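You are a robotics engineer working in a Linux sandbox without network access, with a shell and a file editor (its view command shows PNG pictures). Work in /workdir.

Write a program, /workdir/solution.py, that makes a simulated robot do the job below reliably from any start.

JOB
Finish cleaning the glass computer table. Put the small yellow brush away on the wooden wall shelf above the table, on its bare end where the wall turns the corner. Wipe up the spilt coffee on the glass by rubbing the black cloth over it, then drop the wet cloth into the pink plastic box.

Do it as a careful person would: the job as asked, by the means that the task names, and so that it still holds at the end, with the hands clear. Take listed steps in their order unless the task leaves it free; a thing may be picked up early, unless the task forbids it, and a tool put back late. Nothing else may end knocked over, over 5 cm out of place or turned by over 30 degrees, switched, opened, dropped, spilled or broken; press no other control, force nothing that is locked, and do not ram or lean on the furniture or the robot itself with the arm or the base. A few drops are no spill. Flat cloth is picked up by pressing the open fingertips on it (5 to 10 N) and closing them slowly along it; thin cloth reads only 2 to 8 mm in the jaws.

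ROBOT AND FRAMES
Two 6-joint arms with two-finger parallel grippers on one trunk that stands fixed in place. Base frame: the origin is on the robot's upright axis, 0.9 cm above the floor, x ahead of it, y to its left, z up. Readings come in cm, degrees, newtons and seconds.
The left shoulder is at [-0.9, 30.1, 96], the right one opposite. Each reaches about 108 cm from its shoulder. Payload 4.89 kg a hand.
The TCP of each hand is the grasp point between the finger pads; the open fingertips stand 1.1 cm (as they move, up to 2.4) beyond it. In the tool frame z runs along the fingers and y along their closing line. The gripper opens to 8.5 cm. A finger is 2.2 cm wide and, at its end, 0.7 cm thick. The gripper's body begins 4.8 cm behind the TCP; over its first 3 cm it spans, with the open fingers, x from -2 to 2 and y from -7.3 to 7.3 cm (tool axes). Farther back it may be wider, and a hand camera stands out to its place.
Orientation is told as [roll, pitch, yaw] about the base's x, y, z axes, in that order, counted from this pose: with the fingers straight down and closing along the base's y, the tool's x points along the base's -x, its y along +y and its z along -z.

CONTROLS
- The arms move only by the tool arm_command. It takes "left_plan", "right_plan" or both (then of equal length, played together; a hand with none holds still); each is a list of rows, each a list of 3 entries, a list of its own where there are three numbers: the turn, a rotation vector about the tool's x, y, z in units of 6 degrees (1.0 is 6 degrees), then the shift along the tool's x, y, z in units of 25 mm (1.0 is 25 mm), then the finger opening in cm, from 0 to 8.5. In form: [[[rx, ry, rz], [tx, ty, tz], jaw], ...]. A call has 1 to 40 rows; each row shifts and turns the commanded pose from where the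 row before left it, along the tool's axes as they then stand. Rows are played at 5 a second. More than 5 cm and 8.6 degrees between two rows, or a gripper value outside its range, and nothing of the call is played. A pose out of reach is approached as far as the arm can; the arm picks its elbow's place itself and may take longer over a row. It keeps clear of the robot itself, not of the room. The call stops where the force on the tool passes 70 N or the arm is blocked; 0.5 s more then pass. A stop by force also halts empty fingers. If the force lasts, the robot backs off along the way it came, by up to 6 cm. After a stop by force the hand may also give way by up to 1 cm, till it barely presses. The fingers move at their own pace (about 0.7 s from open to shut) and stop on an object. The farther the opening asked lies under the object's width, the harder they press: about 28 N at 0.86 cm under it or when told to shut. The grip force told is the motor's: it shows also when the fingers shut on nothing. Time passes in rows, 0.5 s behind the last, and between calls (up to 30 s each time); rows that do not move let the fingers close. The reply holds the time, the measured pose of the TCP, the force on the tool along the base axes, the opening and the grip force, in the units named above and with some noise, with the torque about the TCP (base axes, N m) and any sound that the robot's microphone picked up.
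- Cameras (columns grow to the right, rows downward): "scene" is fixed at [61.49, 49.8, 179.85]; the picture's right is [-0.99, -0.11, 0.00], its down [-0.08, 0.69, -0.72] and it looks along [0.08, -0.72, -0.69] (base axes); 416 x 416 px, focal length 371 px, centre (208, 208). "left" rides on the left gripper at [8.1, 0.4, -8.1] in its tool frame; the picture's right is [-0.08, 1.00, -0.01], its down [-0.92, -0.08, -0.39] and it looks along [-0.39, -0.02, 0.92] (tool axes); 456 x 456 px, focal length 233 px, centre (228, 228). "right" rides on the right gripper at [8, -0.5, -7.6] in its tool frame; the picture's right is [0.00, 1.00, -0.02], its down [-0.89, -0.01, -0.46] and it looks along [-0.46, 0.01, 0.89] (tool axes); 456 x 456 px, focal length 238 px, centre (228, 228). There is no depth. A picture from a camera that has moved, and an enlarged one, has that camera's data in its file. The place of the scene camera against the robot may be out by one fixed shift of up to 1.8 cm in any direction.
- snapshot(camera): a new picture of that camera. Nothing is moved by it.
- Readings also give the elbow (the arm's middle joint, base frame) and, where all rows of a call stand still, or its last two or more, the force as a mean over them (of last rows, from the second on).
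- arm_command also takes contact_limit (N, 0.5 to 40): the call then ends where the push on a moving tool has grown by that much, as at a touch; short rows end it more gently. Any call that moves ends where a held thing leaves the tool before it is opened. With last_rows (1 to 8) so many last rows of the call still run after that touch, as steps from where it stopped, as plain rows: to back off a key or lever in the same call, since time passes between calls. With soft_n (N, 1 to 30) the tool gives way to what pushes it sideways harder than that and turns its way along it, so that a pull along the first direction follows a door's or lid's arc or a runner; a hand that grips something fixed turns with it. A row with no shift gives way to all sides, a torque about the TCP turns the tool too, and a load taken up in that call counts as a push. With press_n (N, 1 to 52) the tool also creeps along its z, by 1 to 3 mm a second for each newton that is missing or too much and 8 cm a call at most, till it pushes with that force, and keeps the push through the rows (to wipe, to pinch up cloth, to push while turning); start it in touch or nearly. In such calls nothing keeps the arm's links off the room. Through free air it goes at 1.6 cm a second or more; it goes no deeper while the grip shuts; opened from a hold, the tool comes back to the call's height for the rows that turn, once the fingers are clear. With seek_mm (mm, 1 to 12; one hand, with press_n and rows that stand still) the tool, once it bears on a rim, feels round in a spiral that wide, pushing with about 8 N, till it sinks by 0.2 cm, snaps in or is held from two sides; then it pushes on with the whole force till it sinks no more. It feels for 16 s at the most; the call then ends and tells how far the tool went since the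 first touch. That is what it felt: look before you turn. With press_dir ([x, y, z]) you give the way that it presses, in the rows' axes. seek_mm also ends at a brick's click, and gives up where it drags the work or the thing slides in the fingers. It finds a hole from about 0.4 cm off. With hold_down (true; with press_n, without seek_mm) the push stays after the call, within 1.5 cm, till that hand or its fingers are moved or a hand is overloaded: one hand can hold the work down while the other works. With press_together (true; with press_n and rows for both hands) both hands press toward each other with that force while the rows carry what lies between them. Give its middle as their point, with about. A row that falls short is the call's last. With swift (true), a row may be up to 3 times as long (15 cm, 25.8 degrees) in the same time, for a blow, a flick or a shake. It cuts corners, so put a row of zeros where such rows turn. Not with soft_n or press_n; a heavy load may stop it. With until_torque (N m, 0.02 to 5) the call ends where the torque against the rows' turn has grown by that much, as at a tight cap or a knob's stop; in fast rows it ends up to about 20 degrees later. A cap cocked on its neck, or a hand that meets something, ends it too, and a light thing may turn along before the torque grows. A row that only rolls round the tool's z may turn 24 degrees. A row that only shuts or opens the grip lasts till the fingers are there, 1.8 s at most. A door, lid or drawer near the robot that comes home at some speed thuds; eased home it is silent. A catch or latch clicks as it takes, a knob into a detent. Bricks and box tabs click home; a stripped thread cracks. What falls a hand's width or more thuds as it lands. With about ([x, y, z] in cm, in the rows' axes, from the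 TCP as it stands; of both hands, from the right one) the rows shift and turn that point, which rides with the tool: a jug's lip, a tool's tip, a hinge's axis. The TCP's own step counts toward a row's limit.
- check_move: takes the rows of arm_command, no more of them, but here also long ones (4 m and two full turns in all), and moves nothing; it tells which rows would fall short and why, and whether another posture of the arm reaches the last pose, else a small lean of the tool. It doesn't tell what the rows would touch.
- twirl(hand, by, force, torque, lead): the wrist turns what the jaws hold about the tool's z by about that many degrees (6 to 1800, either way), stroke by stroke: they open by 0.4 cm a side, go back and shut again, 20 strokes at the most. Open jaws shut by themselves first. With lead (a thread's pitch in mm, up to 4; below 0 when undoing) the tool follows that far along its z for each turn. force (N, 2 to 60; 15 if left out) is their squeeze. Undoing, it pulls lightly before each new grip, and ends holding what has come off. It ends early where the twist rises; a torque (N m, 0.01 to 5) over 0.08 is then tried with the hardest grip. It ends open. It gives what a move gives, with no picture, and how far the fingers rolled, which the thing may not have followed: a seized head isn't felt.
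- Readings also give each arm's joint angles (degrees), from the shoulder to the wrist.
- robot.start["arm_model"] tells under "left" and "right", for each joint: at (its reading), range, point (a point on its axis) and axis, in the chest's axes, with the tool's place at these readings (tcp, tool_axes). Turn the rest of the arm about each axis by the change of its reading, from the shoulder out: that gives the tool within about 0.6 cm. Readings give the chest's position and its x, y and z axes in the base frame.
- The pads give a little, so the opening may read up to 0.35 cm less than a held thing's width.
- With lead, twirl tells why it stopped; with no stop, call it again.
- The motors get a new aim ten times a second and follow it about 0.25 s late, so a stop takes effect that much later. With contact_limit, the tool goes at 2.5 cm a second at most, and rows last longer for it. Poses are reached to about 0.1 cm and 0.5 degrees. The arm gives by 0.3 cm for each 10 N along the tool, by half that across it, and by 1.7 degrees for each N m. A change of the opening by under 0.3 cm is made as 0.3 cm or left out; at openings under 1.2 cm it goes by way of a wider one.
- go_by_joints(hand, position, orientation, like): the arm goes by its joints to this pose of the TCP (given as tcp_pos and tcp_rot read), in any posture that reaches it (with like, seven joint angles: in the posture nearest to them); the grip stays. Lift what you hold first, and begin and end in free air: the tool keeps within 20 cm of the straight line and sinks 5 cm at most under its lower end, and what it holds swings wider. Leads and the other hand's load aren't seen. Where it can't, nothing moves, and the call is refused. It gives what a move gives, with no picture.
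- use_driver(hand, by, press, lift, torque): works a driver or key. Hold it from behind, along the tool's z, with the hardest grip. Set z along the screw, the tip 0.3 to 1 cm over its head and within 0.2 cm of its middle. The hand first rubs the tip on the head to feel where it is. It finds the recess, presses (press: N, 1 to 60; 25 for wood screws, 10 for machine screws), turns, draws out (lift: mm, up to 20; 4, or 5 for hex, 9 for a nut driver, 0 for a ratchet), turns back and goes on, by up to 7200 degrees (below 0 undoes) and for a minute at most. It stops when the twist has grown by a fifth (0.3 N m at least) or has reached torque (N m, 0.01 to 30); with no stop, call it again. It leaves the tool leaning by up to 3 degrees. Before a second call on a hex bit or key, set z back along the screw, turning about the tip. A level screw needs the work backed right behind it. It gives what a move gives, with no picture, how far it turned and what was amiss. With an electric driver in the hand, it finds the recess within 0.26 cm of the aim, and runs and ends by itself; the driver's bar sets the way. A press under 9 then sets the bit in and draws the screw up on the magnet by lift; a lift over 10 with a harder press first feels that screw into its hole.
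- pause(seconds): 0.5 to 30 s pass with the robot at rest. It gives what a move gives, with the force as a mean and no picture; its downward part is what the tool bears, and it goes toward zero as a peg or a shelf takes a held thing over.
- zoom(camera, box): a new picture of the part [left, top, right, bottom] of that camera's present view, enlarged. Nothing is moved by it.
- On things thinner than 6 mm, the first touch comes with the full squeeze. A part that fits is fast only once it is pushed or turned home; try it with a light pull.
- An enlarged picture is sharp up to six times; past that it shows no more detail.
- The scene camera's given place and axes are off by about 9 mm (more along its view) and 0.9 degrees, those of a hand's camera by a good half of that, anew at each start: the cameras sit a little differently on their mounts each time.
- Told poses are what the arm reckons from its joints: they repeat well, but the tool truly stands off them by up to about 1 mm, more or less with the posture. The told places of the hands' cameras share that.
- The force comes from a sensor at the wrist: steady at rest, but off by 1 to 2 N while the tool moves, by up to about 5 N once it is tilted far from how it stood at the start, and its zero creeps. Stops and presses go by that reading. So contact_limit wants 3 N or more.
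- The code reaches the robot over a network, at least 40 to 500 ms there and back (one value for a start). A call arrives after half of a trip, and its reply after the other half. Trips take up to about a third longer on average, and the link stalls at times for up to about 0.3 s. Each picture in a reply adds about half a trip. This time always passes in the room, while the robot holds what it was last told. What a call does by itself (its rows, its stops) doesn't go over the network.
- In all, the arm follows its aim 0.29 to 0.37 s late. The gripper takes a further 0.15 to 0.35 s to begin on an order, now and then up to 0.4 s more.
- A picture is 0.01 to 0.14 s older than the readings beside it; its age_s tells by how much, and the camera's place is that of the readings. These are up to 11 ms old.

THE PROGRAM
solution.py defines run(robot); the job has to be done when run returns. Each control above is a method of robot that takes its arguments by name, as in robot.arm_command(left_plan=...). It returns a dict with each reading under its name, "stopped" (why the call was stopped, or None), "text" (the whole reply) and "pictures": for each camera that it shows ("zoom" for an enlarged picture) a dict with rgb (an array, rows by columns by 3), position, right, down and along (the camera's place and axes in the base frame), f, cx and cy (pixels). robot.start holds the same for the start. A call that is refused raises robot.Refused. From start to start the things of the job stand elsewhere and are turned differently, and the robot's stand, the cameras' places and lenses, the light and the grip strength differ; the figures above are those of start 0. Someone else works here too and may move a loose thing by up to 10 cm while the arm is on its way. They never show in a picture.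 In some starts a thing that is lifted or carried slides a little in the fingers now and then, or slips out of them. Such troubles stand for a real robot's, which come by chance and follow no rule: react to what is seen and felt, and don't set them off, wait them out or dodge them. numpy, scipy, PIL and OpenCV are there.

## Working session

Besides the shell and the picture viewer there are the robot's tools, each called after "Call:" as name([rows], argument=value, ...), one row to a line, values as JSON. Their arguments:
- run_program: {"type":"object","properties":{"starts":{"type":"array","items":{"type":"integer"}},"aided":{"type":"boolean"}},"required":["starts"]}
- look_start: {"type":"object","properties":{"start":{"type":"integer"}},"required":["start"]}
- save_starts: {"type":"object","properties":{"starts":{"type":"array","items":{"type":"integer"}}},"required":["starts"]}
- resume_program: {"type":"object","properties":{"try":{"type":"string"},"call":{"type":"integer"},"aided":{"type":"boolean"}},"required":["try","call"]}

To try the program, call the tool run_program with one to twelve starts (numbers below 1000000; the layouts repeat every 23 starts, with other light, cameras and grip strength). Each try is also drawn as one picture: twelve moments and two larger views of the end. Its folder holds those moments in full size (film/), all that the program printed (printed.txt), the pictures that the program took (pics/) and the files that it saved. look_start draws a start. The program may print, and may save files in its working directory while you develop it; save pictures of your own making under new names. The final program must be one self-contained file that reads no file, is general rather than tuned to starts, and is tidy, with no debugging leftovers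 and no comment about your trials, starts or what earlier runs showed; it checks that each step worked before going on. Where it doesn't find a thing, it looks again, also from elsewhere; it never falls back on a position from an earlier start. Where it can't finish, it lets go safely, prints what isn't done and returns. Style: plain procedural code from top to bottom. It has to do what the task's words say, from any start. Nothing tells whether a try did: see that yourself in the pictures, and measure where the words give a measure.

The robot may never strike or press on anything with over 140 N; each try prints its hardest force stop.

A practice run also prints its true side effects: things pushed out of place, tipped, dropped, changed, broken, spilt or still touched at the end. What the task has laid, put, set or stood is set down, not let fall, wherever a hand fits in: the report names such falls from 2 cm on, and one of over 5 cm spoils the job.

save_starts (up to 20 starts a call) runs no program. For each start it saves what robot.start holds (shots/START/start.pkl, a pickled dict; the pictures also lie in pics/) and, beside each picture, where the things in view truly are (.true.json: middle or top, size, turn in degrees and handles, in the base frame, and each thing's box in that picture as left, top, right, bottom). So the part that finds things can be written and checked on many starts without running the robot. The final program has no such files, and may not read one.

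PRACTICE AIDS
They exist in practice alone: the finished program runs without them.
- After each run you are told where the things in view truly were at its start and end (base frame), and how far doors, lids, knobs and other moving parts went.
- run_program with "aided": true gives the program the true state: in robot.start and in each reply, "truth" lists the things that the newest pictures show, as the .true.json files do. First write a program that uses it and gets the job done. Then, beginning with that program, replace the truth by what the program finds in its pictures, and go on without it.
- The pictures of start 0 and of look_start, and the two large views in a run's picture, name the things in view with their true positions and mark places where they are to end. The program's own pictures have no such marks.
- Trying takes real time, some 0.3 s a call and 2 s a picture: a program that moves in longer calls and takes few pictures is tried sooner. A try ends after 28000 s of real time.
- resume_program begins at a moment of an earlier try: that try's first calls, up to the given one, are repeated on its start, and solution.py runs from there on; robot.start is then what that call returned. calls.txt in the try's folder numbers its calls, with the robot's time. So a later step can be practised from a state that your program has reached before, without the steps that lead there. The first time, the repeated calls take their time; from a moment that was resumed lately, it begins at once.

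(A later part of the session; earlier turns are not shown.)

```bash
cd /workdir && cat src/c_see.py src/d_table.py
```

```text
# ---------------------------------------------------------------- pictures

def tint(picture, camera):
    """Add per pixel the redness, yellowness and brightness, as logs against the grey room."""
    light = np.log(cv2.GaussianBlur(np.asarray(picture['rgb'], np.float32), (0, 0), 0.9) + 4)
    tone = np.dstack([light[..., 0] - light[..., 1], light[..., 1] - light[..., 2], light[..., 1]])
    if camera not in S['grey']:
        S['grey'][camera] = np.median(tone[tone[..., 2] >= np.median(tone[..., 2])], axis=0)
    tone -= S['grey'][camera]
    greyish = (np.abs(tone[..., :2]).max(-1) < 0.2) & (tone[..., 2] > -0.45)
    if greyish.mean() > 0.1:
        tone[..., :2] -= np.median(tone[greyish], axis=0)[:2]
    return {'tone': tone, 'camera': camera, 'eye': np.array(picture['position'], float),
            'axes': np.column_stack([picture['right'], picture['down'], picture['along']]),
            'f': picture['f'], 'centre': np.array([picture['cx'], picture['cy']]) - 0.5}


def snapshot(camera):
    return tint(call('snapshot', camera=camera)['pictures'][camera], camera)


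def close_up(camera, points):
    """An enlarged picture that takes in these points."""
    whole = snapshot(camera)
    pixels, full = project(whole, points), len(whole['tone'])
    low, high = pixels.min(0), pixels.max(0)
    size = int(np.clip((high - low).max(), full / 6, full))
    u, v = np.clip((low + high - size) / 2, 0, full - size).astype(int).tolist()
    return tint(call('zoom', camera=camera, box=[u, v, u + size, v + size])['pictures']['zoom'], camera)


def project(view, points):
    p = (points - view['eye']) @ view['axes']
    return view['centre'] + view['f'] * p[..., :2] / np.maximum(p[..., 2:], 0.1)


def rays(view, pixels):
    flat = (pixels - view['centre']) / view['f']
    return unit(flat @ view['axes'][:, :2].T + view['axes'][:, 2])


def on_level(view, pixels, height):
    ray = rays(view, pixels)
    return view['eye'] + ray * (height - view['eye'][2]) / np.minimum(ray[..., 2:], -0.05)


def crossing(eyes, points):
    """The place nearest to all lines from these eyes through these points."""
    across = [np.eye(3) - np.outer(d, d) for d in unit(np.array(points) - eyes)]
    return np.linalg.solve(sum(across), sum(a @ eye for a, eye in zip(across, eyes)))


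def disc(radius):
    return cv2.getStructuringElement(cv2.MORPH_ELLIPSE, (2 * int(radius) + 1,) * 2)


def blobs(mask, least, opening=0):
    """Masks of the connected parts with at least so many pixels, largest first."""
    mask = cv2.morphologyEx(mask.astype(np.uint8), cv2.MORPH_OPEN, disc(opening))
    _, labels, stats, _ = cv2.connectedComponentsWithStats(mask)
    return [labels == i for i in np.argsort(-stats[:, 4]) if i and stats[i, 4] >= least]


def outline(mask):
    found = cv2.findContours(mask.astype(np.uint8), cv2.RETR_EXTERNAL, cv2.CHAIN_APPROX_NONE)[0]
    return max(found, key=len)[:, 0].astype(float)


def fit_block(outlines, guess, doubt, shape):
    """Fit x, y, bottom, heading, length, width and height of a block to its outlines.

    Each outline may be shifted a little as a whole, as the cameras' data are not exact.
    Also gives how far the outlines' shapes are off, in cm.
    """
    ways = heading(np.arange(0, 360, 10.0))[:, :2].T

    def misfit(block):
        corners = block[:3] + (shape * block[4:]) @ turn(block[3]).T
        shapes, shifts = [], []
        for view, pixels in outlines:
            scale = (guess[:3] - view['eye']) @ view['axes'][:, 2] / view['f']
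            error = scale * ((project(view, corners) @ ways).max(0) - (pixels @ ways).max(0))
            shift = 2 * ways @ error / len(error)
            shapes.append(error - shift @ ways)
            shifts.append(shift * (0.5 if view['camera'] == 'scene' else 1.6))
        return np.concatenate(shapes + shifts + [(block - guess) / doubt])

    fit = least_squares(misfit, guess, loss='soft_l1')
    return fit.x, np.sqrt(np.mean(fit.fun[:ways.shape[1] * len(outlines)] ** 2))


# ---------------------------------------------------------------- finding the shelf and the box

def wood(view):
    red, yellow, bright = view['tone'].transpose(2, 0, 1)
    return blobs((red > 0.11) & (yellow > 0.07) & (yellow > 0.3 * red) & (yellow < 3 * red) & (bright > -1.45), 900, 2)


def shelf_ends(view):
    """Square ends of wooden boards in a view, best first, as (block, outline).

    One view doesn't tell the distance, so the block is scaled to a usual shelf's depth.
    """
    ends = []
    for blob in wood(view):
        pixels = outline(blob)
        cut = (pixels.min(1) < 2) | (pixels.max(1) > len(blob) - 3)
        edge = on_level(view, pixels, view['eye'][2] - 1) - view['eye']
        slopes = bearing(np.roll(edge, 9, 0) - np.roll(edge, -9, 0))[~cut]
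        main = max(np.arange(90.0), key=lambda a: np.sum(np.abs(wrap(4 * (slopes - a))) < 14))
        for angle in main + np.arange(0, 360, 90):
            p = edge @ turn(angle)
            start = p[:, 0].min()
            depth = np.ptp(p[p[:, 0] < start + 0.13, 1])
            near = p[:, 0] < start + depth / 2
            if cut[near].any() or np.ptp(p[:, 0]) < 0.6 * depth or depth < 0.15:
                continue
            low, high = p[near, 1].min(), p[near, 1].max()
            off = np.min([p[near, 0] - start, p[near, 1] - low, high - p[near, 1]], axis=0).mean() / depth
            if off < 0.055:
                middle = view['eye'] + turn(angle) @ [start + depth / 4, (low + high) / 2, -1] * SHELF_SIZE[1] / depth
                ends.append((near.sum() / (off + 0.02), np.r_[middle - UP, angle, SHELF_SIZE], pixels[near]))
    return [end[1:] for end in sorted(ends, key=lambda end: -end[0])]


def pink_outline(view):
    red, yellow, _ = view['tone'].transpose(2, 0, 1)
    parts = blobs((red > 0.3) & (yellow < 0.3 * red), 60, 1)
    if not parts or parts[0].sum() < 250:
        return None
    main = outline(parts[0])
    pixels = np.vstack([outline(part) for part in parts])
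    pixels = pixels[np.linalg.norm(pixels - main.mean(0), axis=1) < 1.2 * np.ptp(main, axis=0).max()]
    return pixels if 1 < pixels.min() and pixels.max() < len(red) - 2 else None


def fit_shelf(height=None):
    """Set the room frame from the shelf's outlines, and from its height once that was felt."""
    guess, doubt = S['board'].copy(), np.array([30, 30, 30, 10, 3, 0.7, 0.3])
    if height is not None:
        guess[2], doubt[[2, 6]] = height - guess[6], 0.05
    block, _ = fit_block(S['board outlines'], guess, doubt, CUBE)
    corner = block[:3] + turn(block[3]) @ (block[4:] * [-0.5, 0.5, 1])
    S.update(corner=corner * [1, 1, 0], yaw=block[3], depth=block[5], shelf=corner[2])


def find_room(views):
    """Find the box and the shelf's bare end, each in two views at least; True if both were found."""
    pink = [(view, pixels) for view in views if (pixels := pink_outline(view)) is not None]
    if len(pink) < 2:
        return False
    box = crossing([view['eye'] for view, _ in pink], [on_level(view, pixels.mean(0), 0) for view, pixels in pink])
    ends = [(view, pixels, block) for view in views for block, pixels in shelf_ends(view)
            if np.all((box - block[:3]) @ turn(block[3]) * [1, 1, -1] > 5)]
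    groups = [[b for b in ends if np.linalg.norm((a[2] - b[2])[:3]) < 14 and abs(wrap(a[2][3] - b[2][3])) < 10]
              for a in ends]
    agreed = max(groups, key=len, default=[])
    if len(agreed) < 2:
        return False
    S.update({'board': agreed[0][2], 'board outlines': [end[:2] for end in agreed]})
    fit_shelf()
    S['box'] = fit_block(pink, np.r_[box - 5 * UP, S['yaw'], BOX_SIZE], np.array([30, 30, 30, 30, 1, 0.7, 0.7]), TUB)[0]
    S['table'] = S['box'][2]
    return True


def find_box(view):
    """The box from one view, standing on the table; None unless it shows whole."""
    pixels = pink_outline(view)
    if pixels is None:
        return None
    middle = on_level(view, pixels.mean(0), S['table'] + S['box'][6] / 2)
    guess = np.r_[middle[:2], S['table'], S['box'][3:]]
    box, off = fit_block([(view, pixels)], guess, np.array([30, 30, 0.1, 10, 0.3, 0.3, 0.3]), TUB)
    note('box', view['camera'], box, off)
    return box if off < 0.55 else None


# ---------------------------------------------------------------- finding things on the table

def grid():
    x, y = np.meshgrid(np.arange(-8, 56, CELL), np.arange(-14, 52, CELL), indexing='ij')
    return from_room(np.dstack([x, y, np.full_like(x, S['table'])]))


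def table_view(camera):
    box = S['box'][:3] + (CUBE * (S['box'][4:] + 4)) @ turn(S['box'][3]).T
    return close_up(camera, np.vstack([grid()[16:-16:8, 16::8].reshape(-1, 3), box]))


def top_view(view):
    """Redness, yellowness and brightness over the table's grid."""
    pixels = project(view, grid()).astype(np.float32)
    return cv2.remap(view['tone'], pixels[..., 0], pixels[..., 1], cv2.INTER_LINEAR).transpose(2, 0, 1)


def behind(eye, points, balls, radii):
    """Which of the points these balls hide from an eye."""
    reach = np.linalg.norm(balls - eye, axis=1)
    seen = reach > radii + 1
    cone = np.sqrt(1 - (radii[seen] / reach[seen]) ** 2)
    return (unit(points - eye) @ unit(balls[seen] - eye).T > cone).any(-1)


def behind_arms(view, points):
    shapes = [arm_shape(hand, pose(hand)[None], S['jaw'][hand]) for hand in HANDS]
    return np.any([behind(view['eye'], points, balls[0], radii + 0.7) for balls, radii, _ in shapes], axis=0)


def widened(mask, by):
    return cv2.dilate(mask.astype(np.uint8), disc(by / CELL)) > 0


def find_brush(view, height=None):
    """The middle of the yellow handle and its heading, if it lies at this height or on the table."""
    height = S['table'] if height is None else height
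    red, yellow, bright = view['tone'].transpose(2, 0, 1)
    for blob in blobs((yellow + 0.25 * np.minimum(bright, 0) > 0.2) & (np.abs(red) < 0.5 * yellow), 60, 1)[:6]:
        points = on_level(view, np.argwhere(blob)[:, ::-1], height + 0.6)
        spread, directions = np.linalg.eigh(np.cov(points[:, :2].T))
        width, length = np.sqrt(12 * spread)
        angle = bearing(directions[:, 1])
        along = (points - points.mean(0)) @ heading(angle)
        middle = points.mean(0) + heading(angle) * (along.min() + along.max()) / 2 - 0.6 * UP
        if 6 < length < 18 and 0.5 < width < 3 and np.all(np.abs(to_room(middle)[:2] - [25, 12]) < 42):
            return np.r_[middle, angle]
    return None


def find_spill(view):
    """The points of the puddle: a round patch of brown."""
    red, yellow, _ = top_view(view)
    for blob in blobs((red > 0.1) & (yellow > 0.15), 12 / CELL ** 2, 3):
        x, y, _ = to_room(grid()[blob].mean(0))
        if x > 0 and y < to_room(S['box'][:3])[1] and len(outline(blob)) ** 2 / 16 < blob.sum() < 200 / CELL ** 2:
            if not behind_shelf(view, grid()[blob].mean(0)):
                return grid()[blob]
    return None


def behind_shelf(view, points):
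    p = to_room(on_level(view, project(view, points), S['shelf']))
    return (view['eye'][2] > S['shelf']) & (p[..., 0] > -1) & (p[..., 1] < 1)


def dark_patches(view):
    """Where the table looks black; on its dark frame, where it is darker still."""
    _, yellow, bright = (cv2.blur(layer, (3, 3)) for layer in top_view(view))
    seen = ~behind_arms(view, grid())
    frame = bright[S['frame'] & seen & (bright < -0.4)]
    limit = np.where(S['frame'], min(np.median(frame) - 0.35, -1.0) if len(frame) else -1.2, -0.88)
    return (bright < limit) & (yellow < 0.17) & seen


def find_cloth(view):
    """The points of the cloth: a wide dark patch that is none of the other things."""
    dark = dark_patches(view) & ~S['clutter']
    patches = blobs(cv2.morphologyEx(dark.astype(np.uint8), cv2.MORPH_CLOSE, disc(2)), 22 / CELL ** 2, 1.8 / CELL)
    patches = [grid()[patch] for patch in patches]
    apart = [np.linalg.norm(patch.mean(0) - S['cloth'].mean(0)) for patch in patches]
    scores = [min(len(patch) * CELL ** 2, 170) ** 0.5 - far / 3 for patch, far in zip(patches, apart)]
    return patches[int(np.argmax(scores))] if patches else None


def brownness(view):
    red, yellow, bright = top_view(view)
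    near = np.linalg.norm(grid() - S['spill'].mean(0), axis=-1) < 18
    brown = red + yellow - np.median((red + yellow)[near & (bright > -0.6)])
    return np.where(near & (bright > -1.1 - brown / 2) & (yellow > 0.3 * red), brown, 0).astype(np.float32)


def find_coffee(view):
    """The points where the glass is browner than what shows through it."""
    wet = brownness(view) > S['plain'][view['camera']] + 0.11
    wet &= ~behind_arms(view, grid()) & ~behind_shelf(view, grid())
    return grid()[sum(blobs(wet, 0.4 / CELL ** 2), np.zeros(wet.shape)) > 0]


def holds_cloth(hand):
    """Whether the hand's own camera sees something dark all round and under the fingertips."""
    view, q = snapshot(hand), pose(hand)
    sides = np.outer(np.linspace(-1.5, 1.5, 7), tool_axes(q)[0, :, 1])
    points = np.vstack([q[:3] + sides - depth * UP for depth in (1.5, 2.5, 3.5)])
    u, v = np.clip(project(view, points), 0, len(view['tone']) - 1).astype(int).T
    note('holds', np.percentile(view['tone'][v, u, 2], [10, 50, 90]), S['now'][hand + '_grip_width'])
    return np.mean(view['tone'][v, u, 2] < -0.9) > 0.6


def lookout(hand, short):
    """A pose above the arm's work, so far short of the table's middle, that shows the table."""
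    middle = from_room([20, 20, S['table']])
    out = (middle - SHOULDER[hand]) * [1, 1, 0]
    return gaze(hand, unit(out) * np.clip(np.linalg.norm(out) - short, 27, 102 - short), S['table'] + 76, middle)


def search(finder):
    """Look for a thing on the table from one place after another; None if it shows nowhere."""
    for hand in sorted(HANDS, key=lambda hand: pose(hand)[2]):
        go_home(hand)
    for camera, short in (('left', 0), ('right', 0), ('left', 38), ('right', 38), ('scene', 0)):
        if short:
            travel(camera, lookout(camera, short))
        found = finder(table_view(camera))
        if short:
            go_home(camera)
        if found is not None:
            return found
    return None


def free_spots(angle, half_length, margin):
    """Places on the bare table where a thing of this heading and length has room."""
    p = to_room(grid())
    free = (p[..., 0] > S['edge']) & (p[..., 0] < to_room(S['spill'])[:, 0].max() + 8) & ~S['clutter']
    free &= (p[..., 1] > to_room(S['spill'])[:, 1].max()) & (p[..., 1] < to_room(S['box'][:3])[1])
    free &= distances(grid())[1] > 2
    room = cv2.distanceTransform(free.astype(np.uint8), cv2.DIST_L2, 3) * CELL
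    steps = np.outer(np.linspace(-half_length, half_length, 7) / CELL, heading(angle - S['yaw'])[:2]).astype(int)
    room = np.min([np.roll(room, step, (0, 1)) for step in steps], axis=0)
    return grid()[::8, ::8][room[::8, ::8] > margin]
```

```bash
cd /workdir && cat src/e_job.py
```

```text
# ---------------------------------------------------------------- looking round

def survey_room():
    """Turn the hand cameras to where the fixed camera shows wood and pink, and find shelf and box."""
    views = {camera: tint(picture, camera) for camera, picture in S['robot'].start['pictures'].items()}
    for hand in HANDS:
        S['lens'][hand] = (views[hand]['eye'] - pose(hand)[:3]) @ tool_axes(pose(hand))[0]
    scene, board, box = views['scene'], np.array([70.0, 0, 115]), np.array([90.0, 0, 80])
    if boards := wood(scene):
        edge = on_level(scene, outline(boards[0]), board[2])
        board = edge[np.argmin(np.linalg.norm(edge[:, :2], axis=1))]
    if (pixels := pink_outline(scene)) is not None:
        box = on_level(scene, pixels.mean(0), box[2])
    targets = {'left': (board + box) / 2, 'right': 0.8 * board + 0.2 * box}
    out = {hand: (pose(hand)[:3] - SHOULDER[hand]) * [1, 1, 0] for hand in HANDS}
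    out = {hand: unit(v) * min(np.linalg.norm(v), 42) for hand, v in out.items()}
    for pan in (0, -25, 25, -55, 55):
        move_hands({hand: [gaze(hand, out[hand], 168, turn(pan) @ targets[hand])] for hand in HANDS})
        if find_room([snapshot('right'), snapshot('left'), scene]):
            return True
    return False


def survey_table():
    """From the hands' lookouts, find the spill, the table's height and near edge, and the cloth."""
    S['home'] = {hand: lookout(hand, 55) for hand in HANDS}
    move_hands({hand: [S['home'][hand]] for hand in HANDS})
    views = [table_view(hand) for hand in HANDS]
    spills = [find_spill(view) for view in views]
    if all(spill is not None for spill in spills):
        height = crossing([view['eye'] for view in views], [spill.mean(0) for spill in spills])[2]
        if abs(height - S['table']) < 8:
            S['table'] = 0.7 * height + 0.3 * S['table']
    return read_table(views)


def read_table(views):
    """Note what lies on the table in the lookouts' pictures; False if the spill is found nowhere."""
    spills = [spill for view in views if (spill := find_spill(view)) is not None] or [search(find_spill)]
    if spills[0] is None:
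        return False
    S['spill'] = spills[0] - spills[0].mean(0) + np.mean([spill.mean(0) for spill in spills], axis=0)
    boxes = [box for view in views if (box := find_box(view)) is not None]
    S['box'] = np.mean(boxes, axis=0) if boxes else S['box']

    p, middle = to_room(grid()), to_room(S['spill'].mean(0))
    brightness = np.max([top_view(view)[2] for view in views], axis=0)
    frame = np.median(brightness[:, np.abs(p[0, :, 1] - middle[1] - 10) < 15], axis=1) < -0.4
    S['edge'] = p[np.argmax(frame | (p[:, 0, 0] > middle[0] - 8)), 0, 0]

    S.setdefault('cloth', S['spill'])
    S['clutter'] = (p[..., 0] < S['edge']) | (p[..., 1] < middle[1] - 10)
    S['frame'] = widened(brightness < -0.4, 1.5) & (p[..., 0] < S['edge'] + 9)
    cloths = [cloth for view in views if (cloth := find_cloth(view)) is not None]
    S['cloth'] = min(cloths, key=lambda cloth: np.linalg.norm(cloth.mean(0) - S['cloth'].mean(0)), default=S['cloth'])
    away = np.linalg.norm(grid() - S['cloth'].mean(0), axis=-1) > 11
    S['frame'] = widened(brightness < -0.4, 1.5) & away & (np.linalg.norm(p - middle, axis=-1) > 9)
    S['clutter'] |= widened(np.any([dark_patches(view) for view in views], axis=0), 2) & away & (p[..., 0] > middle[0] + 10)
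    for view in views:
        brown = brownness(view)
        brown[np.linalg.norm(grid() - S['spill'].mean(0), axis=-1) < np.ptp(S['spill'], axis=0).max() / 2 + 2] = 0
        S['plain'][view['camera']] = cv2.dilate(np.maximum(cv2.blur(brown, (3, 3)), 0), disc(2))
    return True


# ---------------------------------------------------------------- the brush

def setting_down(hand, places, lean):
    """The best pose in which a hand that leans so lays the brush at one of the (spot, heading, cost)."""
    poses = [make_pose(hand, spot, angle, lean, angle) for spot, angle, _ in places]
    return cheapest(poses, [place[2] for place in places] + strain(hand, [[q, raised(q, 4), standoff(q, 3)] for q in poses], BRUSH_JAW))


def shelf_places():
    """Places near the middle of the bare end where the whole brush lies on the board."""
    half = S['depth'] / 2
    return [(from_room([half - x, y - half, S['shelf']]), S['yaw'] + angle, (x + y) / 4)
            for x, y, angle in itertools.product((0, 3), (0, 2.5, 5), range(0, 360, 15))
            if np.all([x, y] + 9 * np.abs(heading(angle)[:2]) < half - 2)]


def passing_places(taker):
    """Free places on the table where this hand could take the brush."""
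    places = [(spot, angle) for angle in S['yaw'] + np.arange(0, 360, 30) for spot in free_spots(angle, 7, 3.5)
              if np.any(np.abs((S['cloth'][::7] - spot) @ turn(angle))[:, :2] > [9, 4], axis=1).all()]
    grips = [[make_pose(taker, spot + 2 * unit((spot - SHOULDER[taker]) * [1, 1, 0]), angle + flip, 15, angle + flip)]
             for spot, angle in places for flip in (0, 180)]
    costs = strain(taker, grips, BRUSH_JAW).reshape(-1, 2).min(1) if places else []
    return sorted([(spot, angle, cost + np.linalg.norm(spot - S['spill'].mean(0)) / 6)
                   for (spot, angle), cost in zip(places, costs)], key=lambda place: place[2])[:60]


def brush_grip(hand, brush, places):
    """The best pose for taking the brush so that it can be laid level at one of the places, and its cost."""
    laying = {lean: setting_down(hand, places, lean)[1] for lean in range(-35, 36, 5)}
    poses, costs = [], []
    for along, angle in itertools.product((0, -1.5, 1.5, -3, 3), (brush[3], brush[3] + 180)):
        point = brush[:3] + along * heading(brush[3])
        on_cloth = np.all(np.abs((S['cloth'] - point) @ turn(angle))[:, :2] < [2, BRUSH_JAW / 2 + 1.2], axis=1).any()
        poses += [make_pose(hand, point, angle, lean, angle) for lean in laying]
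        costs += [along ** 2 / 5 + 2 * on_cloth + cost / 2 for cost in laying.values()]
    return cheapest(poses, costs + strain(hand, [[q, standoff(q, 10)] for q in poses], BRUSH_JAW))


def take_brush(hand, brush, places):
    """Hover, look again, feel for the table and grip. Gives the fingertips' height over it, or None."""
    S['jaw'][hand] = BRUSH_JAW
    grip = brush_grip(hand, brush, places)[0]
    for _ in range(4):
        if grip is None or not travel(hand, standoff(grip, 10)):
            return None
        brush, aimed = find_brush(snapshot(hand)), grip
        note('brush', brush)
        if brush is None:
            return None
        grip = brush_grip(hand, brush, places)[0]
        if grip is not None and np.linalg.norm((grip - aimed)[:3]) < 3.5 and abs(grip[5] - aimed[5]) < 12:
            break
    else:
        return None
    if move(hand, [raised(grip, 4)]) or not touch(hand, raised(grip, -1), 4):
        return None
    felt = pose(hand)[2] - finger_drop(grip, BRUSH_JAW)
    note('table', S['table'], felt, S['now'][hand + '_force'])
    S['table'] = S['box'][2] = felt
    move(hand, [np.r_[grip[:2], pose(hand)[2] + 0.6, grip[3:]]])
    set_jaw(hand, [2.5, 1.5, 0, 0, 0])
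    note('grip', pose(hand), S['now'][hand + '_grip_width'], S['now'][hand + '_force'])
    return pose(hand)[2] - felt if holds_brush(hand) else None


def finger_drop(q, jaw):
    """How far the lowest edge of the fingers lies under a pose's point."""
    lean = np.radians(np.linalg.norm(q[3:5]))
    return 1.1 * np.sin(lean) - 1.3 * (jaw / 8.5) ** 2 * np.cos(lean)


def holds_brush(hand):
    return 0.5 < S['now'][hand + '_grip_width'] < 3


def let_go(hand, jaw):
    set_jaw(hand, [min(2, jaw), jaw, jaw])
    move(hand, [raised(pose(hand), 2), standoff(pose(hand), 6)])


def lay_brush(hand, goal, over):
    """Carry the brush to a pose and set it down by touch. Gives the height it lies at, or None."""
    arrived = travel(hand, standoff(goal, 3), True, then=[raised(goal, 4)])
    note('carried', arrived, S['now']['stopped'], S['now'][hand + '_grip_width'])
    if not (arrived and holds_brush(hand) and touch(hand, goal, 7) and holds_brush(hand)):
        return None
    height = pose(hand)[2] - over
    note('laid', pose(hand), height, S['shelf'], S['now'][hand + '_force'])
    let_go(hand, BRUSH_JAW)
    return height


def brush_is_shelved():
    """Look at the shelf's bare end from above, with the nearer hand and else the fixed camera."""
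    middle = from_room([S['depth'] / 2, -S['depth'] / 2, S['shelf']])
    hand = min(HANDS, key=lambda hand: np.linalg.norm(middle - SHOULDER[hand]))
    travel(hand, gaze(hand, 33 * unit((middle - SHOULDER[hand]) * [1, 1, 0]), S['shelf'] + 44, middle))
    for camera in (hand, 'scene'):
        brush = find_brush(close_up(camera, middle + CUBE * [36, 36, 0]), S['shelf'])
        note('shelved', brush)
        if brush is not None:
            return np.abs((brush[:3] - middle) @ turn(S['yaw'])).max() < S['depth'] / 2 - 3
    return False


def put_brush_away():
    for _ in range(7):
        brush = search(find_brush)
        if brush is None:
            return brush_is_shelved()
        shelf = shelf_places()
        plans = [(brush_grip(hand, brush, shelf)[1], hand, shelf) for hand in HANDS]
        taker = min(HANDS, key=lambda hand: setting_down(hand, shelf, 15)[1])
        if min(plan[0] for plan in plans) > 8 and (places := passing_places(taker)):
            plans.append((brush_grip(OTHER[taker], brush, places)[1] + 4, OTHER[taker], places))
        cost, hand, places = min(plans, key=lambda plan: plan[0])
        note('plan', brush, [(round(float(p[0]), 1), p[1]) for p in plans])
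        if not np.isfinite(cost):
            return False
        over = take_brush(hand, brush, places)
        if over is None:
            set_jaw(hand, [BRUSH_JAW] * 2)
            continue
        taken = pose(hand)
        goal = setting_down(hand, places, taken[3:5] @ heading(taken[5])[:2])[0]
        height = None if goal is None else lay_brush(hand, goal, over)
        if height is None and holds_brush(hand):
            lay_brush(hand, taken, over)
        elif height is not None and places is shelf:
            if abs(height - S['shelf']) < 3:
                fit_shelf(height)
            if brush_is_shelved():
                return True
    return False


# ---------------------------------------------------------------- the cloth

def cloth_pinch(hand, spot):
    """The best pose for pinching cloth at a spot, with both fingertips level, and its cost."""
    ahead = bearing(spot - SHOULDER[hand])
    poses = [make_pose(hand, spot, ahead + angle, lean, ahead + angle)
             for angle in range(-45, 46, 15) for lean in range(0, 36, 5)]
    liking = [abs(np.linalg.norm(q[3:5]) - 25) / 8 for q in poses]
    return cheapest(poses, liking + strain(hand, [[q, raised(q, 4), standoff(q, 7), standoff(q, 14)] for q in poses], CLOTH_JAW))


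def take_cloth(hand):
    """Hover, look again, press the open fingertips on the cloth, close them and lift; True if it came."""
    S['jaw'][hand] = CLOTH_JAW
    for _ in range(4):
        aimed = S['cloth'].mean(0)
        pinch = cloth_pinch(hand, aimed)[0]
        if pinch is None or not travel(hand, standoff(pinch, 14)):
            return False
        cloth = find_cloth(snapshot(hand))
        if cloth is None:
            return False
        S['cloth'] = cloth
        note('cloth', aimed, cloth.mean(0), len(cloth) / 16)
        if np.linalg.norm(cloth.mean(0) - aimed) < 3:
            break
    pinch = cloth_pinch(hand, S['cloth'].mean(0))[0]
    if pinch is None or move(hand, [raised(pinch, 3)]) or not touch(hand, pinch, 4):
        return False
    set_jaw(hand, [CLOTH_JAW, CLOTH_JAW, CLOTH_JAW - 1, 2.5, 0], press_n=6)
    note('pinch', pose(hand), S['now'][hand + '_grip_width'], S['now'][hand + '_force'])
    move(hand, [raised(pinch, 4), standoff(pinch, 10)], step=3)
    return holds_cloth(hand)


def lay_cloth(hand):
    """Lay the held cloth on the bare table, if possible where the other hand can take it."""
    spots = free_spots(0, 0, 7)[::3]
    costs = [cloth_pinch(hand, spot)[1] + min(cloth_pinch(OTHER[hand], spot)[1], 30)
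             + np.linalg.norm(spot - spots.mean(0)) / 3 for spot in spots]
    spot = cheapest(spots, costs)[0] if len(spots) else None
    goal = cloth_pinch(hand, S['cloth'].mean(0) if spot is None else spot)[0]
    if goal is not None and travel(hand, standoff(goal, 10), True, then=[raised(goal, 3)]):
        touch(hand, goal, 4)
        let_go(hand, CLOTH_JAW + 1)
        S['cloth'] = goal[None, :3]


def fetch_cloth(hand):
    """Get the cloth from the table into a hand, passed on by the other one if need be."""
    for _ in range(5):
        cloth = search(find_cloth)
        if cloth is None:
            return False
        S['cloth'] = cloth
        if cloth_pinch(hand, cloth.mean(0))[0] is not None:
            if take_cloth(hand):
                return True
        elif take_cloth(OTHER[hand]):
            lay_cloth(OTHER[hand])
    return False


def rubbing(hand, coffee):
    """The best to-and-fro strokes over the main part of the coffee, as poses, and their cost."""
    near = np.linalg.norm(coffee[::3, None] - coffee, axis=-1) < 6.5
    coffee = coffee[near[np.argmax(near.sum(1))]]
    ahead = bearing(coffee.mean(0) - SHOULDER[hand])
    corners = np.array([[0, 0], [1, 1], [1, -1], [-1, 1], [-1, -1]])
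    options, costs = [], []
    for (angle, dislike), past in itertools.product(((90, 0), (60, 0.7), (30, 2)), (3, 1)):
        p = coffee @ turn(S['yaw'] + angle)
        middle = turn(S['yaw'] + angle) @ (p.min(0) + p.max(0)) / 2 + 0.3 * UP
        half = np.maximum(np.ptp(p, axis=0)[:2] / 2, [5, 4]) + [past, -2]
        for toward, lean, roll in itertools.product(range(-90, 61, 15), range(15, 56, 5), (0, 45, -45, 90, -90)):
            q = make_pose(hand, middle, ahead + toward, lean, ahead + toward + roll)
            for swing in (0, 1.5):  # degrees of lean for each cm, which spares the arm the way
                sides = half[:, None] * turn(S['yaw'] + angle).T[:2]
                options.append((q, np.c_[sides, swing * sides]))
                costs.append(dislike + 3 - past + swing + abs(roll) / 60)
    best, cost = cheapest(options, costs + strain(hand, [[*q + corners @ sides, standoff(q + sides[0], 6)] for q, sides in options], 0))
    if best is None:
        return None, cost
    note('rub', hand, cost, to_room(best[0][:3]), best[0][3:], best[1][0])
    return [best[0] + np.array([(-1) ** i, np.sin(i / 2)]) @ best[1] for i in range(STROKES + 1)], cost


def out_of_sight(hand):
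    """A pose over the table from which arm and cloth hide least of the spill from the other hand."""
    eye = pose(OTHER[hand])[:3] + tool_axes(pose(OTHER[hand]))[0] @ S['lens'][OTHER[hand]]
    area = S['spill'].mean(0) + np.vstack([r * heading(np.arange(0, 360, 30.0)) for r in (3, 6, 9, 12)])
    spots = from_room([[x, y, S['table'] + z] for x in S['edge'] + np.arange(6, 22, 5) for y in range(-10, 36, 5) for z in (14, 22)])
    now = pose(hand)
    poses = [np.r_[spot, now[3:5] * share, now[5]] for spot in spots for share in (1, 0.5, 0)]
    balls, radii, _ = arm_shape(hand, np.array(poses), 0)
    hiding = [behind(eye, area, np.vstack([b, q[:3] - 4 * UP]), np.r_[radii + 1, 7]).mean() for b, q in zip(balls, poses)]
    p = np.array(poses)[:, :3]
    crowding = np.maximum(LOAD_RADIUS + 2 - np.min(distances(p), axis=0), 0) + np.linalg.norm(p - from_room([18, 26, S['table']]), axis=1) / 8
    return cheapest(poses, 60 * np.array(hiding) + crowding + strain(hand, [[q] for q in poses], 0) / 2)[0]


def rub(hand, strokes):
    """Set the cloth on the glass and run the strokes with a light, even push."""
    if not travel(hand, standoff(strokes[0], 6), True, then=[raised(strokes[0], 2)]):
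        return
    offset = np.clip(S['now'][hand + '_force'][2], -4, 4)
    if touch(hand, raised(strokes[0], 1.5), 4):
        for i in range(1, len(strokes), 8):
            down = (-UP @ tool_axes(pose(hand))[0]).tolist()
            if move(hand, strokes[i:i + 8], step=4.7, press_n=float(8 + offset), press_dir=down):
                break
        note('rubbed', S['now']['stopped'], pose(hand)[2] - S['table'], S['now'][hand + '_force'], offset)


def wipe(hand):
    """Rub and look in turn until no coffee shows."""
    coffee, holding = S['spill'], False
    for _ in range(12):
        strokes = rubbing(hand, coffee)[0]
        if strokes is None and rubbing(OTHER[hand], coffee)[0] is not None:
            if holding:
                lay_cloth(hand)
            hand, holding = OTHER[hand], False
            continue
        if strokes is None or not (holding or fetch_cloth(hand)):
            break
        rub(hand, strokes)
        aside = out_of_sight(hand)
        if aside is not None:
            travel(hand, aside, True)
        holding = holds_cloth(hand)
        if not holding:
            go_home(hand)
        left = find_coffee(close_up(OTHER[hand], S['spill'].mean(0) + 19 * heading(np.arange(0, 360, 30.0))))
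        note('left', len(left) / 16, to_room(left.mean(0)) if len(left) else None, to_room(pose(hand)[:3]))
        if len(left):
            coffee = left
        elif holding:
            return True, hand
    return False, hand


def over_box(hand):
    """The best pose for letting the cloth go in the box's mouth, and its cost."""
    box, poses, costs = S['box'], [], []
    ahead = bearing(box[:3] - SHOULDER[hand])
    axis = ahead + wrap(2 * (box[3] - ahead)) / 2
    for short, height, toward, lean, twist in itertools.product(
            (1, 2.5, 4), (-2, 1, 4), range(-30, 31, 15), range(0, 61, 5), (0, -25, 25, -60, 60)):
        poses.append(make_pose(hand, box[:3] - short * heading(axis) + (box[6] + height) * UP, ahead + toward, lean, axis + twist))
        costs.append(short ** 2 / 4 + height / 2 + abs(twist) / 20)
    return cheapest(poses, costs + strain(hand, [[q, raised(q, 10)] for q in poses], 3) / 2)


def box_cloth(hand):
    holding = holds_cloth(hand)
    for _ in range(5):
        if over_box(hand)[1] > over_box(OTHER[hand])[1] + 6:
            if holding:
                lay_cloth(hand)
            hand, holding = OTHER[hand], False
        if not (holding or fetch_cloth(hand)):
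            return False
        goal = over_box(hand)[0]
        note('drop', goal)
        travel(hand, raised(goal, 12), True)
        close_up('scene', goal[:3] + (CUBE - UP / 2) * 32)
        find_box(snapshot(hand)); find_box(table_view(OTHER[hand]))
        move(hand, [goal], step=1.5)
        close_up('scene', goal[:3] + (CUBE - UP / 2) * 32)
        set_jaw(hand, [2, 4, 4])
        move(hand, [raised(standoff(goal, 6), 8)])
        snapshot(hand)
        go_home(hand)
        close_up('scene', goal[:3] + (CUBE - UP / 2) * 32)
        return True


BRUSH_JAW, CLOTH_JAW, STROKES = 3.8, 5.0, 32


def note(*a):
    print('%.0f' % S['now']['clock'], *[np.round(x, 1).tolist() if isinstance(x, np.ndarray) else round(float(x), 2) if isinstance(x, float) else x for x in a])


def run(robot):
    S.clear()
    S.update(robot=robot, now=robot.start, grey={}, lens={}, plain={}, jaw={hand: 8.5 for hand in HANDS})
    if not (survey_room() and survey_table()):
        return print('Not done: the shelf, the box or the spill was not found.')
    if not put_brush_away():
        return print('Not done: brush')
    for hand in HANDS:
        go_home(hand)
    read_table([table_view(hand) for hand in HANDS])
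    hand = min(HANDS, key=lambda hand: rubbing(hand, S['spill'])[1] + min(over_box(hand)[1], over_box(OTHER[hand])[1] + 6))
    clean, hand = wipe(hand)
    box_cloth(hand)
```

```bash
cd /workdir && ls runs | tail -30; ls runs/013_start94 runs/013_start94/film; cat runs/013_start94/printed.txt | cut -c1-220; cat runs/013_start94/calls.txt | cut -c1-200 | tail -50
```

```text
010_start3
010_start8
011_start46
011_start48
011_start50
011_start51
011_start53
011_start59
011_start60
011_start62
011_start63
011_start64
011_start65
011_start68
012_start69
012_start70
012_start72
012_start74
012_start76
012_start78
012_start83
012_start86
012_start87
012_start97
013_start114
013_start120
013_start92
013_start94
013_start96
013_start99
runs/013_start94:
calls.txt
film
film.png
pics
printed.txt
solution.py

runs/013_start94/film:
00_0s.png
01_5s.png
02_15s.png
03_22s.png
04_31s.png
05_36s.png
06_36s.png
07_43s.png
08_49s.png
09_49s.png
10_54s.png
11_55s.png
6 box left [102.9, 15.6, 75.5, 1.9, 19.2, 11.7, 10.3] 0.18
6 box right [102.7, 16.0, 75.5, 3.0, 19.2, 11.6, 10.2] 0.22
6 plan [68.6, 1.4, 75.5, 107.4] [(inf, 'left'), (2.7, 'right')]
16 brush [69.4, 3.1, 75.5, 107.6]
22 table 75.45 74.95 [0.2, -0.4, 0.9]
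26 grip [69.3, 3.1, 75.6, 4.5, -14.1, -72.5] 1.23 [0.2, -0.4, -0.4]
31 carried False stopped in row 17 (right hand): the held thing left the tool; the commanded pose is now the measured one 0.0
52 shelved None
52 shelved None
Not done: brush
1 2.2 s arm_command
2 2.6 s snapshot
3 3.1 s snapshot
4 5.5 s arm_command
5 5.8 s snapshot
6 6.4 s zoom
7 7.0 s snapshot
8 7.6 s zoom
9 8.4 s snapshot
10 9.0 s zoom
11 15.5 s arm_command
12 15.8 s snapshot
13 17.9 s arm_command
14 22.2 s arm_command
15 23.4 s arm_command
16 26.1 s arm_command
17 30.6 s arm_command
18 35.6 s arm_command
19 36.0 s snapshot
20 36.6 s zoom
21 37.2 s snapshot
22 37.8 s zoom
23 40.0 s arm_command
24 40.4 s snapshot
25 41.0 s zoom
26 43.4 s arm_command
27 45.5 s arm_command
28 45.9 s snapshot
29 46.5 s zoom
30 48.8 s arm_command
31 49.1 s snapshot
32 49.7 s zoom
33 52.5 s arm_command
34 52.9 s snapshot
35 53.4 s zoom
36 54.0 s snapshot
37 54.6 s zoom
```

```bash
cd /workdir && cat mock.py mk.sh mont.py build.sh
```

```text
import sys,time,traceback
from util import load,room
import numpy as np
np.set_printoptions(precision=1,suppress=True,linewidth=170)
exec(open('solution.py').read())
VERB='-v' in sys.argv;RND='-r' in sys.argv
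W={}
_note=note
def note(*a):
    if VERB:_note(*a)
    if a[0]=='rub':W['rub'+a[1]]='%s c%.1f l%.0f r%.0f a%.0f sw%d'%(a[1][0],a[2],np.hypot(*a[4][:2]),wrap(a[4][2]-bearing(a[4])),wrap(bearing(a[5])-S['yaw']),a[5][3:].any())
class Rob:
    class Refused(Exception):pass
    def __init__(s,d):
        s.start=d;s.st={h:(np.array(d[h+'_tcp_pos']),DOWN.copy()) for h in HANDS};s.t=0;s.w={h:8.5 for h in HANDS}
    def arm_command(s,contact_limit=None,press_n=None,press_dir=None,**pl):
        stop=None;n=len(list(pl.values())[0]);assert 0<n<=40
        for i in range(n):
            for k,rows in pl.items():
                h=k[:-5];r,t,j=rows[i];p,A=s.st[h];assert np.linalg.norm(r)*6<=8.6 and np.linalg.norm(t)*2.5<=5
                p=p+A@np.array(t)*2.5;A=A@Rot.from_rotvec(np.radians(np.array(r)*6)).as_matrix();s.st[h]=p,A
                tip=p+TIP*A[:,2]
                if j<1 and s.w[h]>1.3:
                    if np.linalg.norm(tip-W['brush'][:3])<4: W['held']=h,'brush'
                    else: W['held']=h,'cloth'
                    W['ev'].append('%s:%s l%.0f'%(h[0],W['held'][1][0],np.degrees(np.arccos(min(1,-A[2,2])))))
                if W.get('held') and W['held'][0]==h:
                    if j>1.6:
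                        z=W['shelf'] if tip[2]>W['shelf']-3 else W['table']
                        W[W['held'][1]]=np.r_[tip[:2],z,bearing(A[:,0])];W['held']=None;W['ev'].append('>%s l%.0f'%((to_room(tip)-[0,0,z]).round().astype(int).tolist(),np.degrees(np.arccos(min(1,-A[2,2])))))
                    elif W['held'][1]=='brush': j=1.1
                s.w[h]=j
                S['now']=s.rep(None)
                if 'box' in S:
                    sp,g=margins(h,pose(h)[None],j);W['gap']=min(W['gap'],(g[0],s.t,str(to_room(tip).round())+'/'.join(f.name for f in traceback.extract_stack()[2:-3])));W['spare']=min(W['spare'],sp[0])
                if press_n and np.any(t):W['wiper']=h
                z=W['shelf'] if tip[2]>W['shelf']-3 else W['table']
                if contact_limit and tip[2]<z+.1: stop='touch'
            s.t+=.2
            if stop:break
        s.t+=.8
        return s.rep(stop)
    def rep(s,stop):
        r={'stopped':stop,'clock':s.t}
        for h,(p,A) in s.st.items(): r.update({h+'_tcp_pos':p,h+'_tcp_rot':Rot.from_matrix(A@DOWN).as_euler('xyz',degrees=True),h+'_grip_width':s.w[h],h+'_force':[0,0,0]})
        return r
def sq(c): return c[:3]+np.array([[x,y,0] for x in np.arange(-6.5,7,.5) for y in np.arange(-6.5,7,.5)])@turn(S['yaw']).T
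def snapshot(c):return {'camera':c,'eye':np.zeros(3)}
def close_up(c,p):return snapshot(c)
def find_room(v):S.update(W['room']);return True
def fit_shelf(h):pass
def find_spill(v):return None
def find_box(v):return W['room']['box']
def find_brush(v,height=None):return W['brush'] if (height is None)==(W['brush'][2]<100) else None
def find_cloth(v):return sq(W['cloth'])
def holds_cloth(h):return W.get('held')==(h,'cloth')
def cloth_at_box(v):return 50,np.zeros((0,3))
def find_coffee(v):W['n']+=1;return S['spill'][:0 if W['n']>1 else None]
def read_table(v):
    g=grid();p=to_room(g);S['spill']=g[np.linalg.norm(g-W['pud'],axis=-1)<5];S['edge']=2.3;S['cloth']=sq(W['cloth']);S['clutter']=(p[...,0]>36)&(p[...,1]<30);return True
for s in [int(a) for a in sys.argv[1:] if a.isdigit()] or range(23):
    d,T=load(s);o,R=room(T);b=T['pink plastic box'];br=T['small yellow brush'];t=o[2]-41.1;W.clear()
    W.update(ev=[],n=0,gap=(99,0,''),spare=99,shelf=o[2],table=t,pud=o+R@[4.5,20.5,-41.1],brush=np.r_[br['centre'][:2],t,br['yaw']],cloth=np.r_[T['black cleaning cloth']['centre'][:2],t])
    W['room']=dict(yaw=bearing(R[:,0]),corner=(o+R@[-15,13,0])*[1,1,0],shelf=o[2],table=t,depth=27.5,box=np.r_[b['centre'][:2],t,b['yaw']+90,b['size'][1],b['size'][0],b['size'][2]])
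    if RND:
        while 1:
            p=W['brush'][:3]+np.random.uniform(4,10)*heading(np.random.uniform(0,360));a=W['brush'][3]+np.random.uniform(-20,20);x=(p-o)@R
            e=(p+np.outer([-7,0,8],heading(a))-o)@R
            if x[0]>-11 and x[1]<57 and not np.any((e[:,0]>17)&(e[:,1]>48)):break
        W['brush']=np.r_[p,a];W['ev'].append(str(np.r_[x[:2],wrap(a-W['room']['yaw'])].round()))
    t0=time.time();rb=Rob(d);run(rb)
    print(s,'t%.0f cpu%.0f gap%.1f@%.0f%s sp%.1f'%(rb.t,time.time()-t0,*W['gap'],W['spare']),W.get('rub'+W.get('wiper','')),'|',' '.join(W['ev']),flush=True)
export OMP_NUM_THREADS=1; python3 mock.py $1 0 1 2 3 4 5 6 7 8 9 10 > m1.txt 2>&1 & python3 mock.py $1 11 12 13 14 15 16 17 18 19 20 21 22 > m2.txt 2>&1; wait; cat m1.txt m2.txt
import sys,glob,cv2
from util import grid
n=int(sys.argv[1]);sz=int(sys.argv[2]);ims=[]
for f in sys.argv[3:]:
    im=cv2.imread(f);im=cv2.resize(im,(sz,int(sz*im.shape[0]/im.shape[1])),interpolation=cv2.INTER_AREA)
    im=(255*(im/255.)**.7).astype('uint8')
    cv2.putText(im,f.split('/')[1][:16]+' '+f.split('/')[-1][:-4],(3,14),0,.45,(0,255,255));ims.append(im)
cv2.imwrite('pics/m.png',grid(ims,n))
cd /workdir/src; cat a_core.py b_plan.py c_see.py d_table.py e_job.py > ../solution.py
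```

View /workdir/runs/013_start94/film.png

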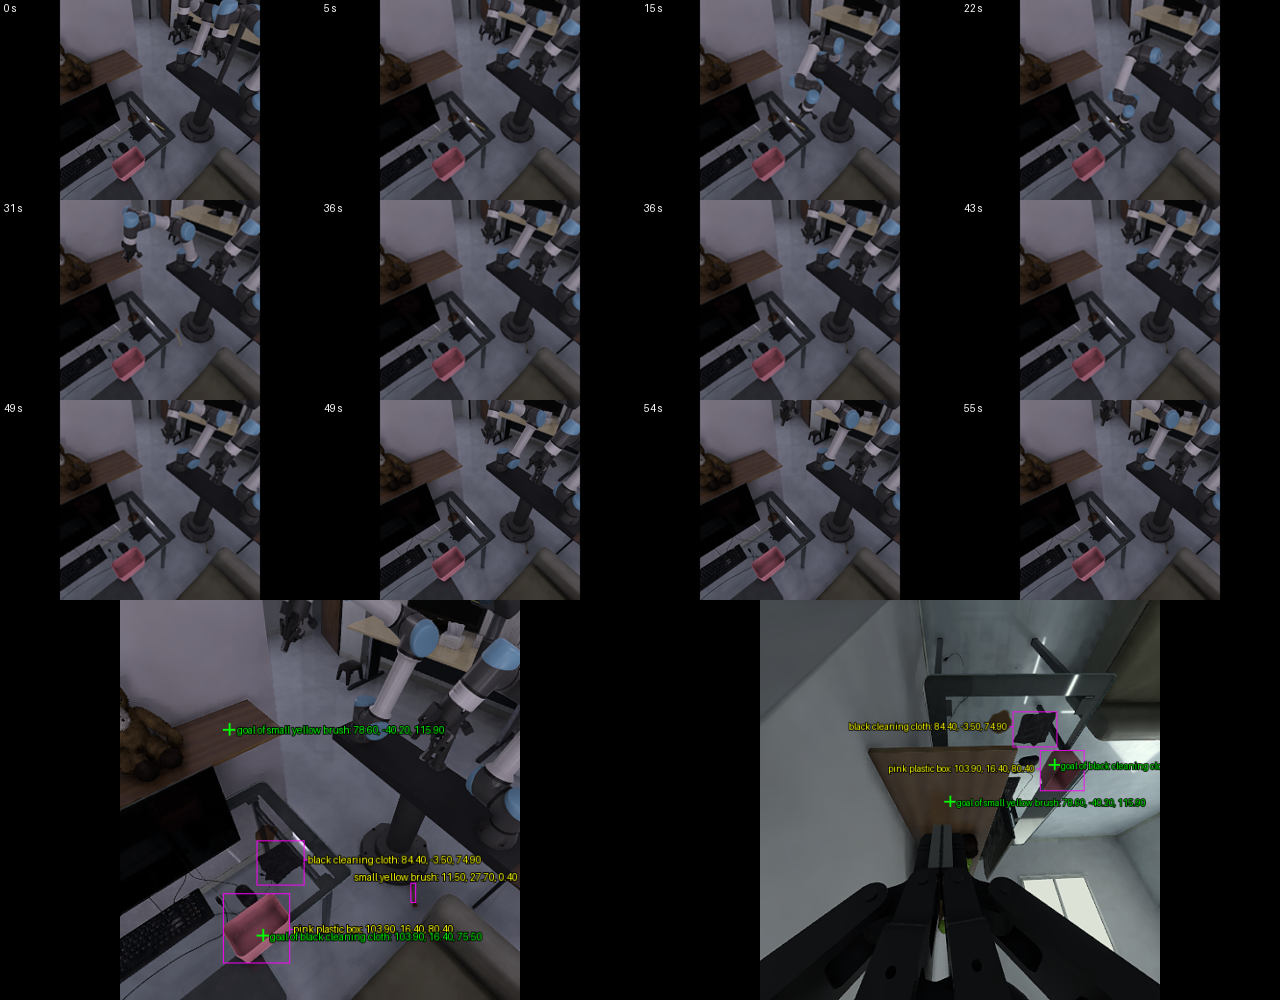

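```bash
cd /workdir && for s in 92 96 99 114 120; do echo == $s; grep -E "plan|brush|table|grip|carried|laid|shelved" runs/013_start$s/printed.txt | cut -c1-200; done; ls runs/013_start94/pics
```

```text
== 92
4 plan [67.4, 4.9, 73.2, 152.2] [(inf, 'left'), (2.3, 'right')]
12 brush [66.2, 3.8, 73.2, 151.0]
17 table 73.2 74.15 [-0.3, 0.4, 0.7]
20 grip [66.3, 3.8, 74.7, 13.3, -7.4, -28.9] 1.23 [-0.4, 0.1, -0.2]
26 carried True None 1.23
29 laid [65.3, -43.1, 115.9, 2.0, -15.1, -81.6] 115.29 114.45 [-1.2, 0.6, 1.4]
36 shelved [65.6, -43.0, 115.3, 99.1]
== 96
4 plan [87.7, 15.2, 73.2, -175.8] [(inf, 'left'), (6.0, 'right')]
12 brush [89.1, 15.9, 73.2, -175.6]
16 table 73.21 74.36 [0.0, 0.5, 2.6]
19 grip [86.1, 15.7, 75.2, 24.7, 1.7, 4.1] 1.2 [-0.2, 0.5, 1.4]
22 carried False stopped in row 9 (right hand): the held thing left the tool; the commanded pose is now the measured one 0.0
26 plan [80.1, 5.4, 74.4, 165.0] [(inf, 'left'), (5.3, 'right')]
32 brush [81.4, 5.3, 74.4, 164.7]
38 table 74.36 74.35 [0.2, 0.4, 2.2]
41 grip [81.4, 5.3, 75.2, 24.5, -6.7, -15.3] 1.23 [0.4, 0.5, 0.9]
46 carried False stopped in row 21 (right hand): the held thing left the tool; the commanded pose is now the measured one 0.0
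62 plan [91.3, -44.2, 74.4, -173.5] [(inf, 'left'), (inf, 'right'), (inf, 'left')]
Not done: brush
== 99
4 plan [80.3, 4.0, 75.2, 57.7] [(inf, 'left'), (1.8, 'right')]
10 brush [80.2, 4.6, 75.2, 57.3]
16 table 75.18 75.44 [0.0, -0.7, 0.5]
20 grip [80.1, 4.6, 76.0, 5.6, 8.4, 57.1] 1.23 [0.2, -0.4, -0.6]
26 carried False stopped in row 25 (right hand): the held thing left the tool; the commanded pose is now the measured one 0.0
41 plan [111.8, -47.4, 75.4, 174.7] [(inf, 'left'), (inf, 'right'), (inf, 'left')]
Not done: brush
== 114
4 plan [77.7, 17.1, 72.9, 132.7] [(inf, 'left'), (inf, 'right'), (6.8, 'left')]
12 brush [76.5, 17.0, 72.9, 132.3]
16 table 72.92 74.44 [-0.1, -0.2, 1.6]
21 grip [76.5, 17.0, 74.8, 0.1, -0.3, -47.5] 1.23 [0.2, -0.7, 2.3]
24 carried True None 1.23
26 laid [69.3, 1.2, 74.8, 0.1, -0.3, -54.5] 74.44 115.28 [0.5, -0.6, 1.5]
33 plan [69.2, 1.4, 74.4, 126.1] [(inf, 'left'), (2.5, 'right')]
39 brush [68.2, 2.1, 74.4, 125.8]
45 table 74.44 74.25 [0.0, -0.6, 0.0]
48 grip [68.2, 2.1, 74.9, 8.8, -12.1, -53.9] 1.23 [0.4, -0.9, -1.1]
53 carried True None 1.23
56 laid [76.3, -31.7, 116.0, 5.4, -14.0, -69.6] 115.4 115.28 [0.5, -0.2, 0.1]
64 shelved [75.3, -32.7, 115.4, 112.0]
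== 120
7 plan [57.7, -50.9, 76.4, 87.8] [(inf, 'left'), (0.8, 'right')]
12 brush [57.8, -50.2, 76.4, 87.3]
18 table 76.41 75.39 [-0.2, 0.3, 0.9]
22 grip [57.8, -50.2, 75.8, 0.2, 0.1, -92.7] 1.23 [-0.1, 0.2, -0.2]
27 carried True None 1.04
30 laid [17.7, -83.4, 117.1, -0.2, 0.0, -95.1] 116.78 116.19 [-0.3, 0.2, 1.5]
35 shelved [17.4, -83.2, 116.8, 85.6]
000_left.json
000_left.png
000_right.json
000_right.png
000_scene.json
000_scene.png
002_right.json
002_right.png
003_left.json
003_left.png
006_left.json
006_left.png
007_zoom.json
007_zoom.png
008_right.json
008_right.png
009_zoom.json
009_zoom.png
010_left.json
010_left.png
011_zoom.json
011_zoom.png
014_right.json
014_right.png
023_left.json
023_left.png
025_zoom.json
025_zoom.png
026_right.json
026_right.png
027_zoom.json
027_zoom.png
029_left.json
029_left.png
030_zoom.json
030_zoom.png
034_right.json
034_right.png
035_zoom.json
035_zoom.png
038_scene.json
038_scene.png
039_zoom.json
039_zoom.png
041_right.json
041_right.png
042_zoom.json
042_zoom.png
043_scene.json
043_scene.png
044_zoom.json
044_zoom.png
```

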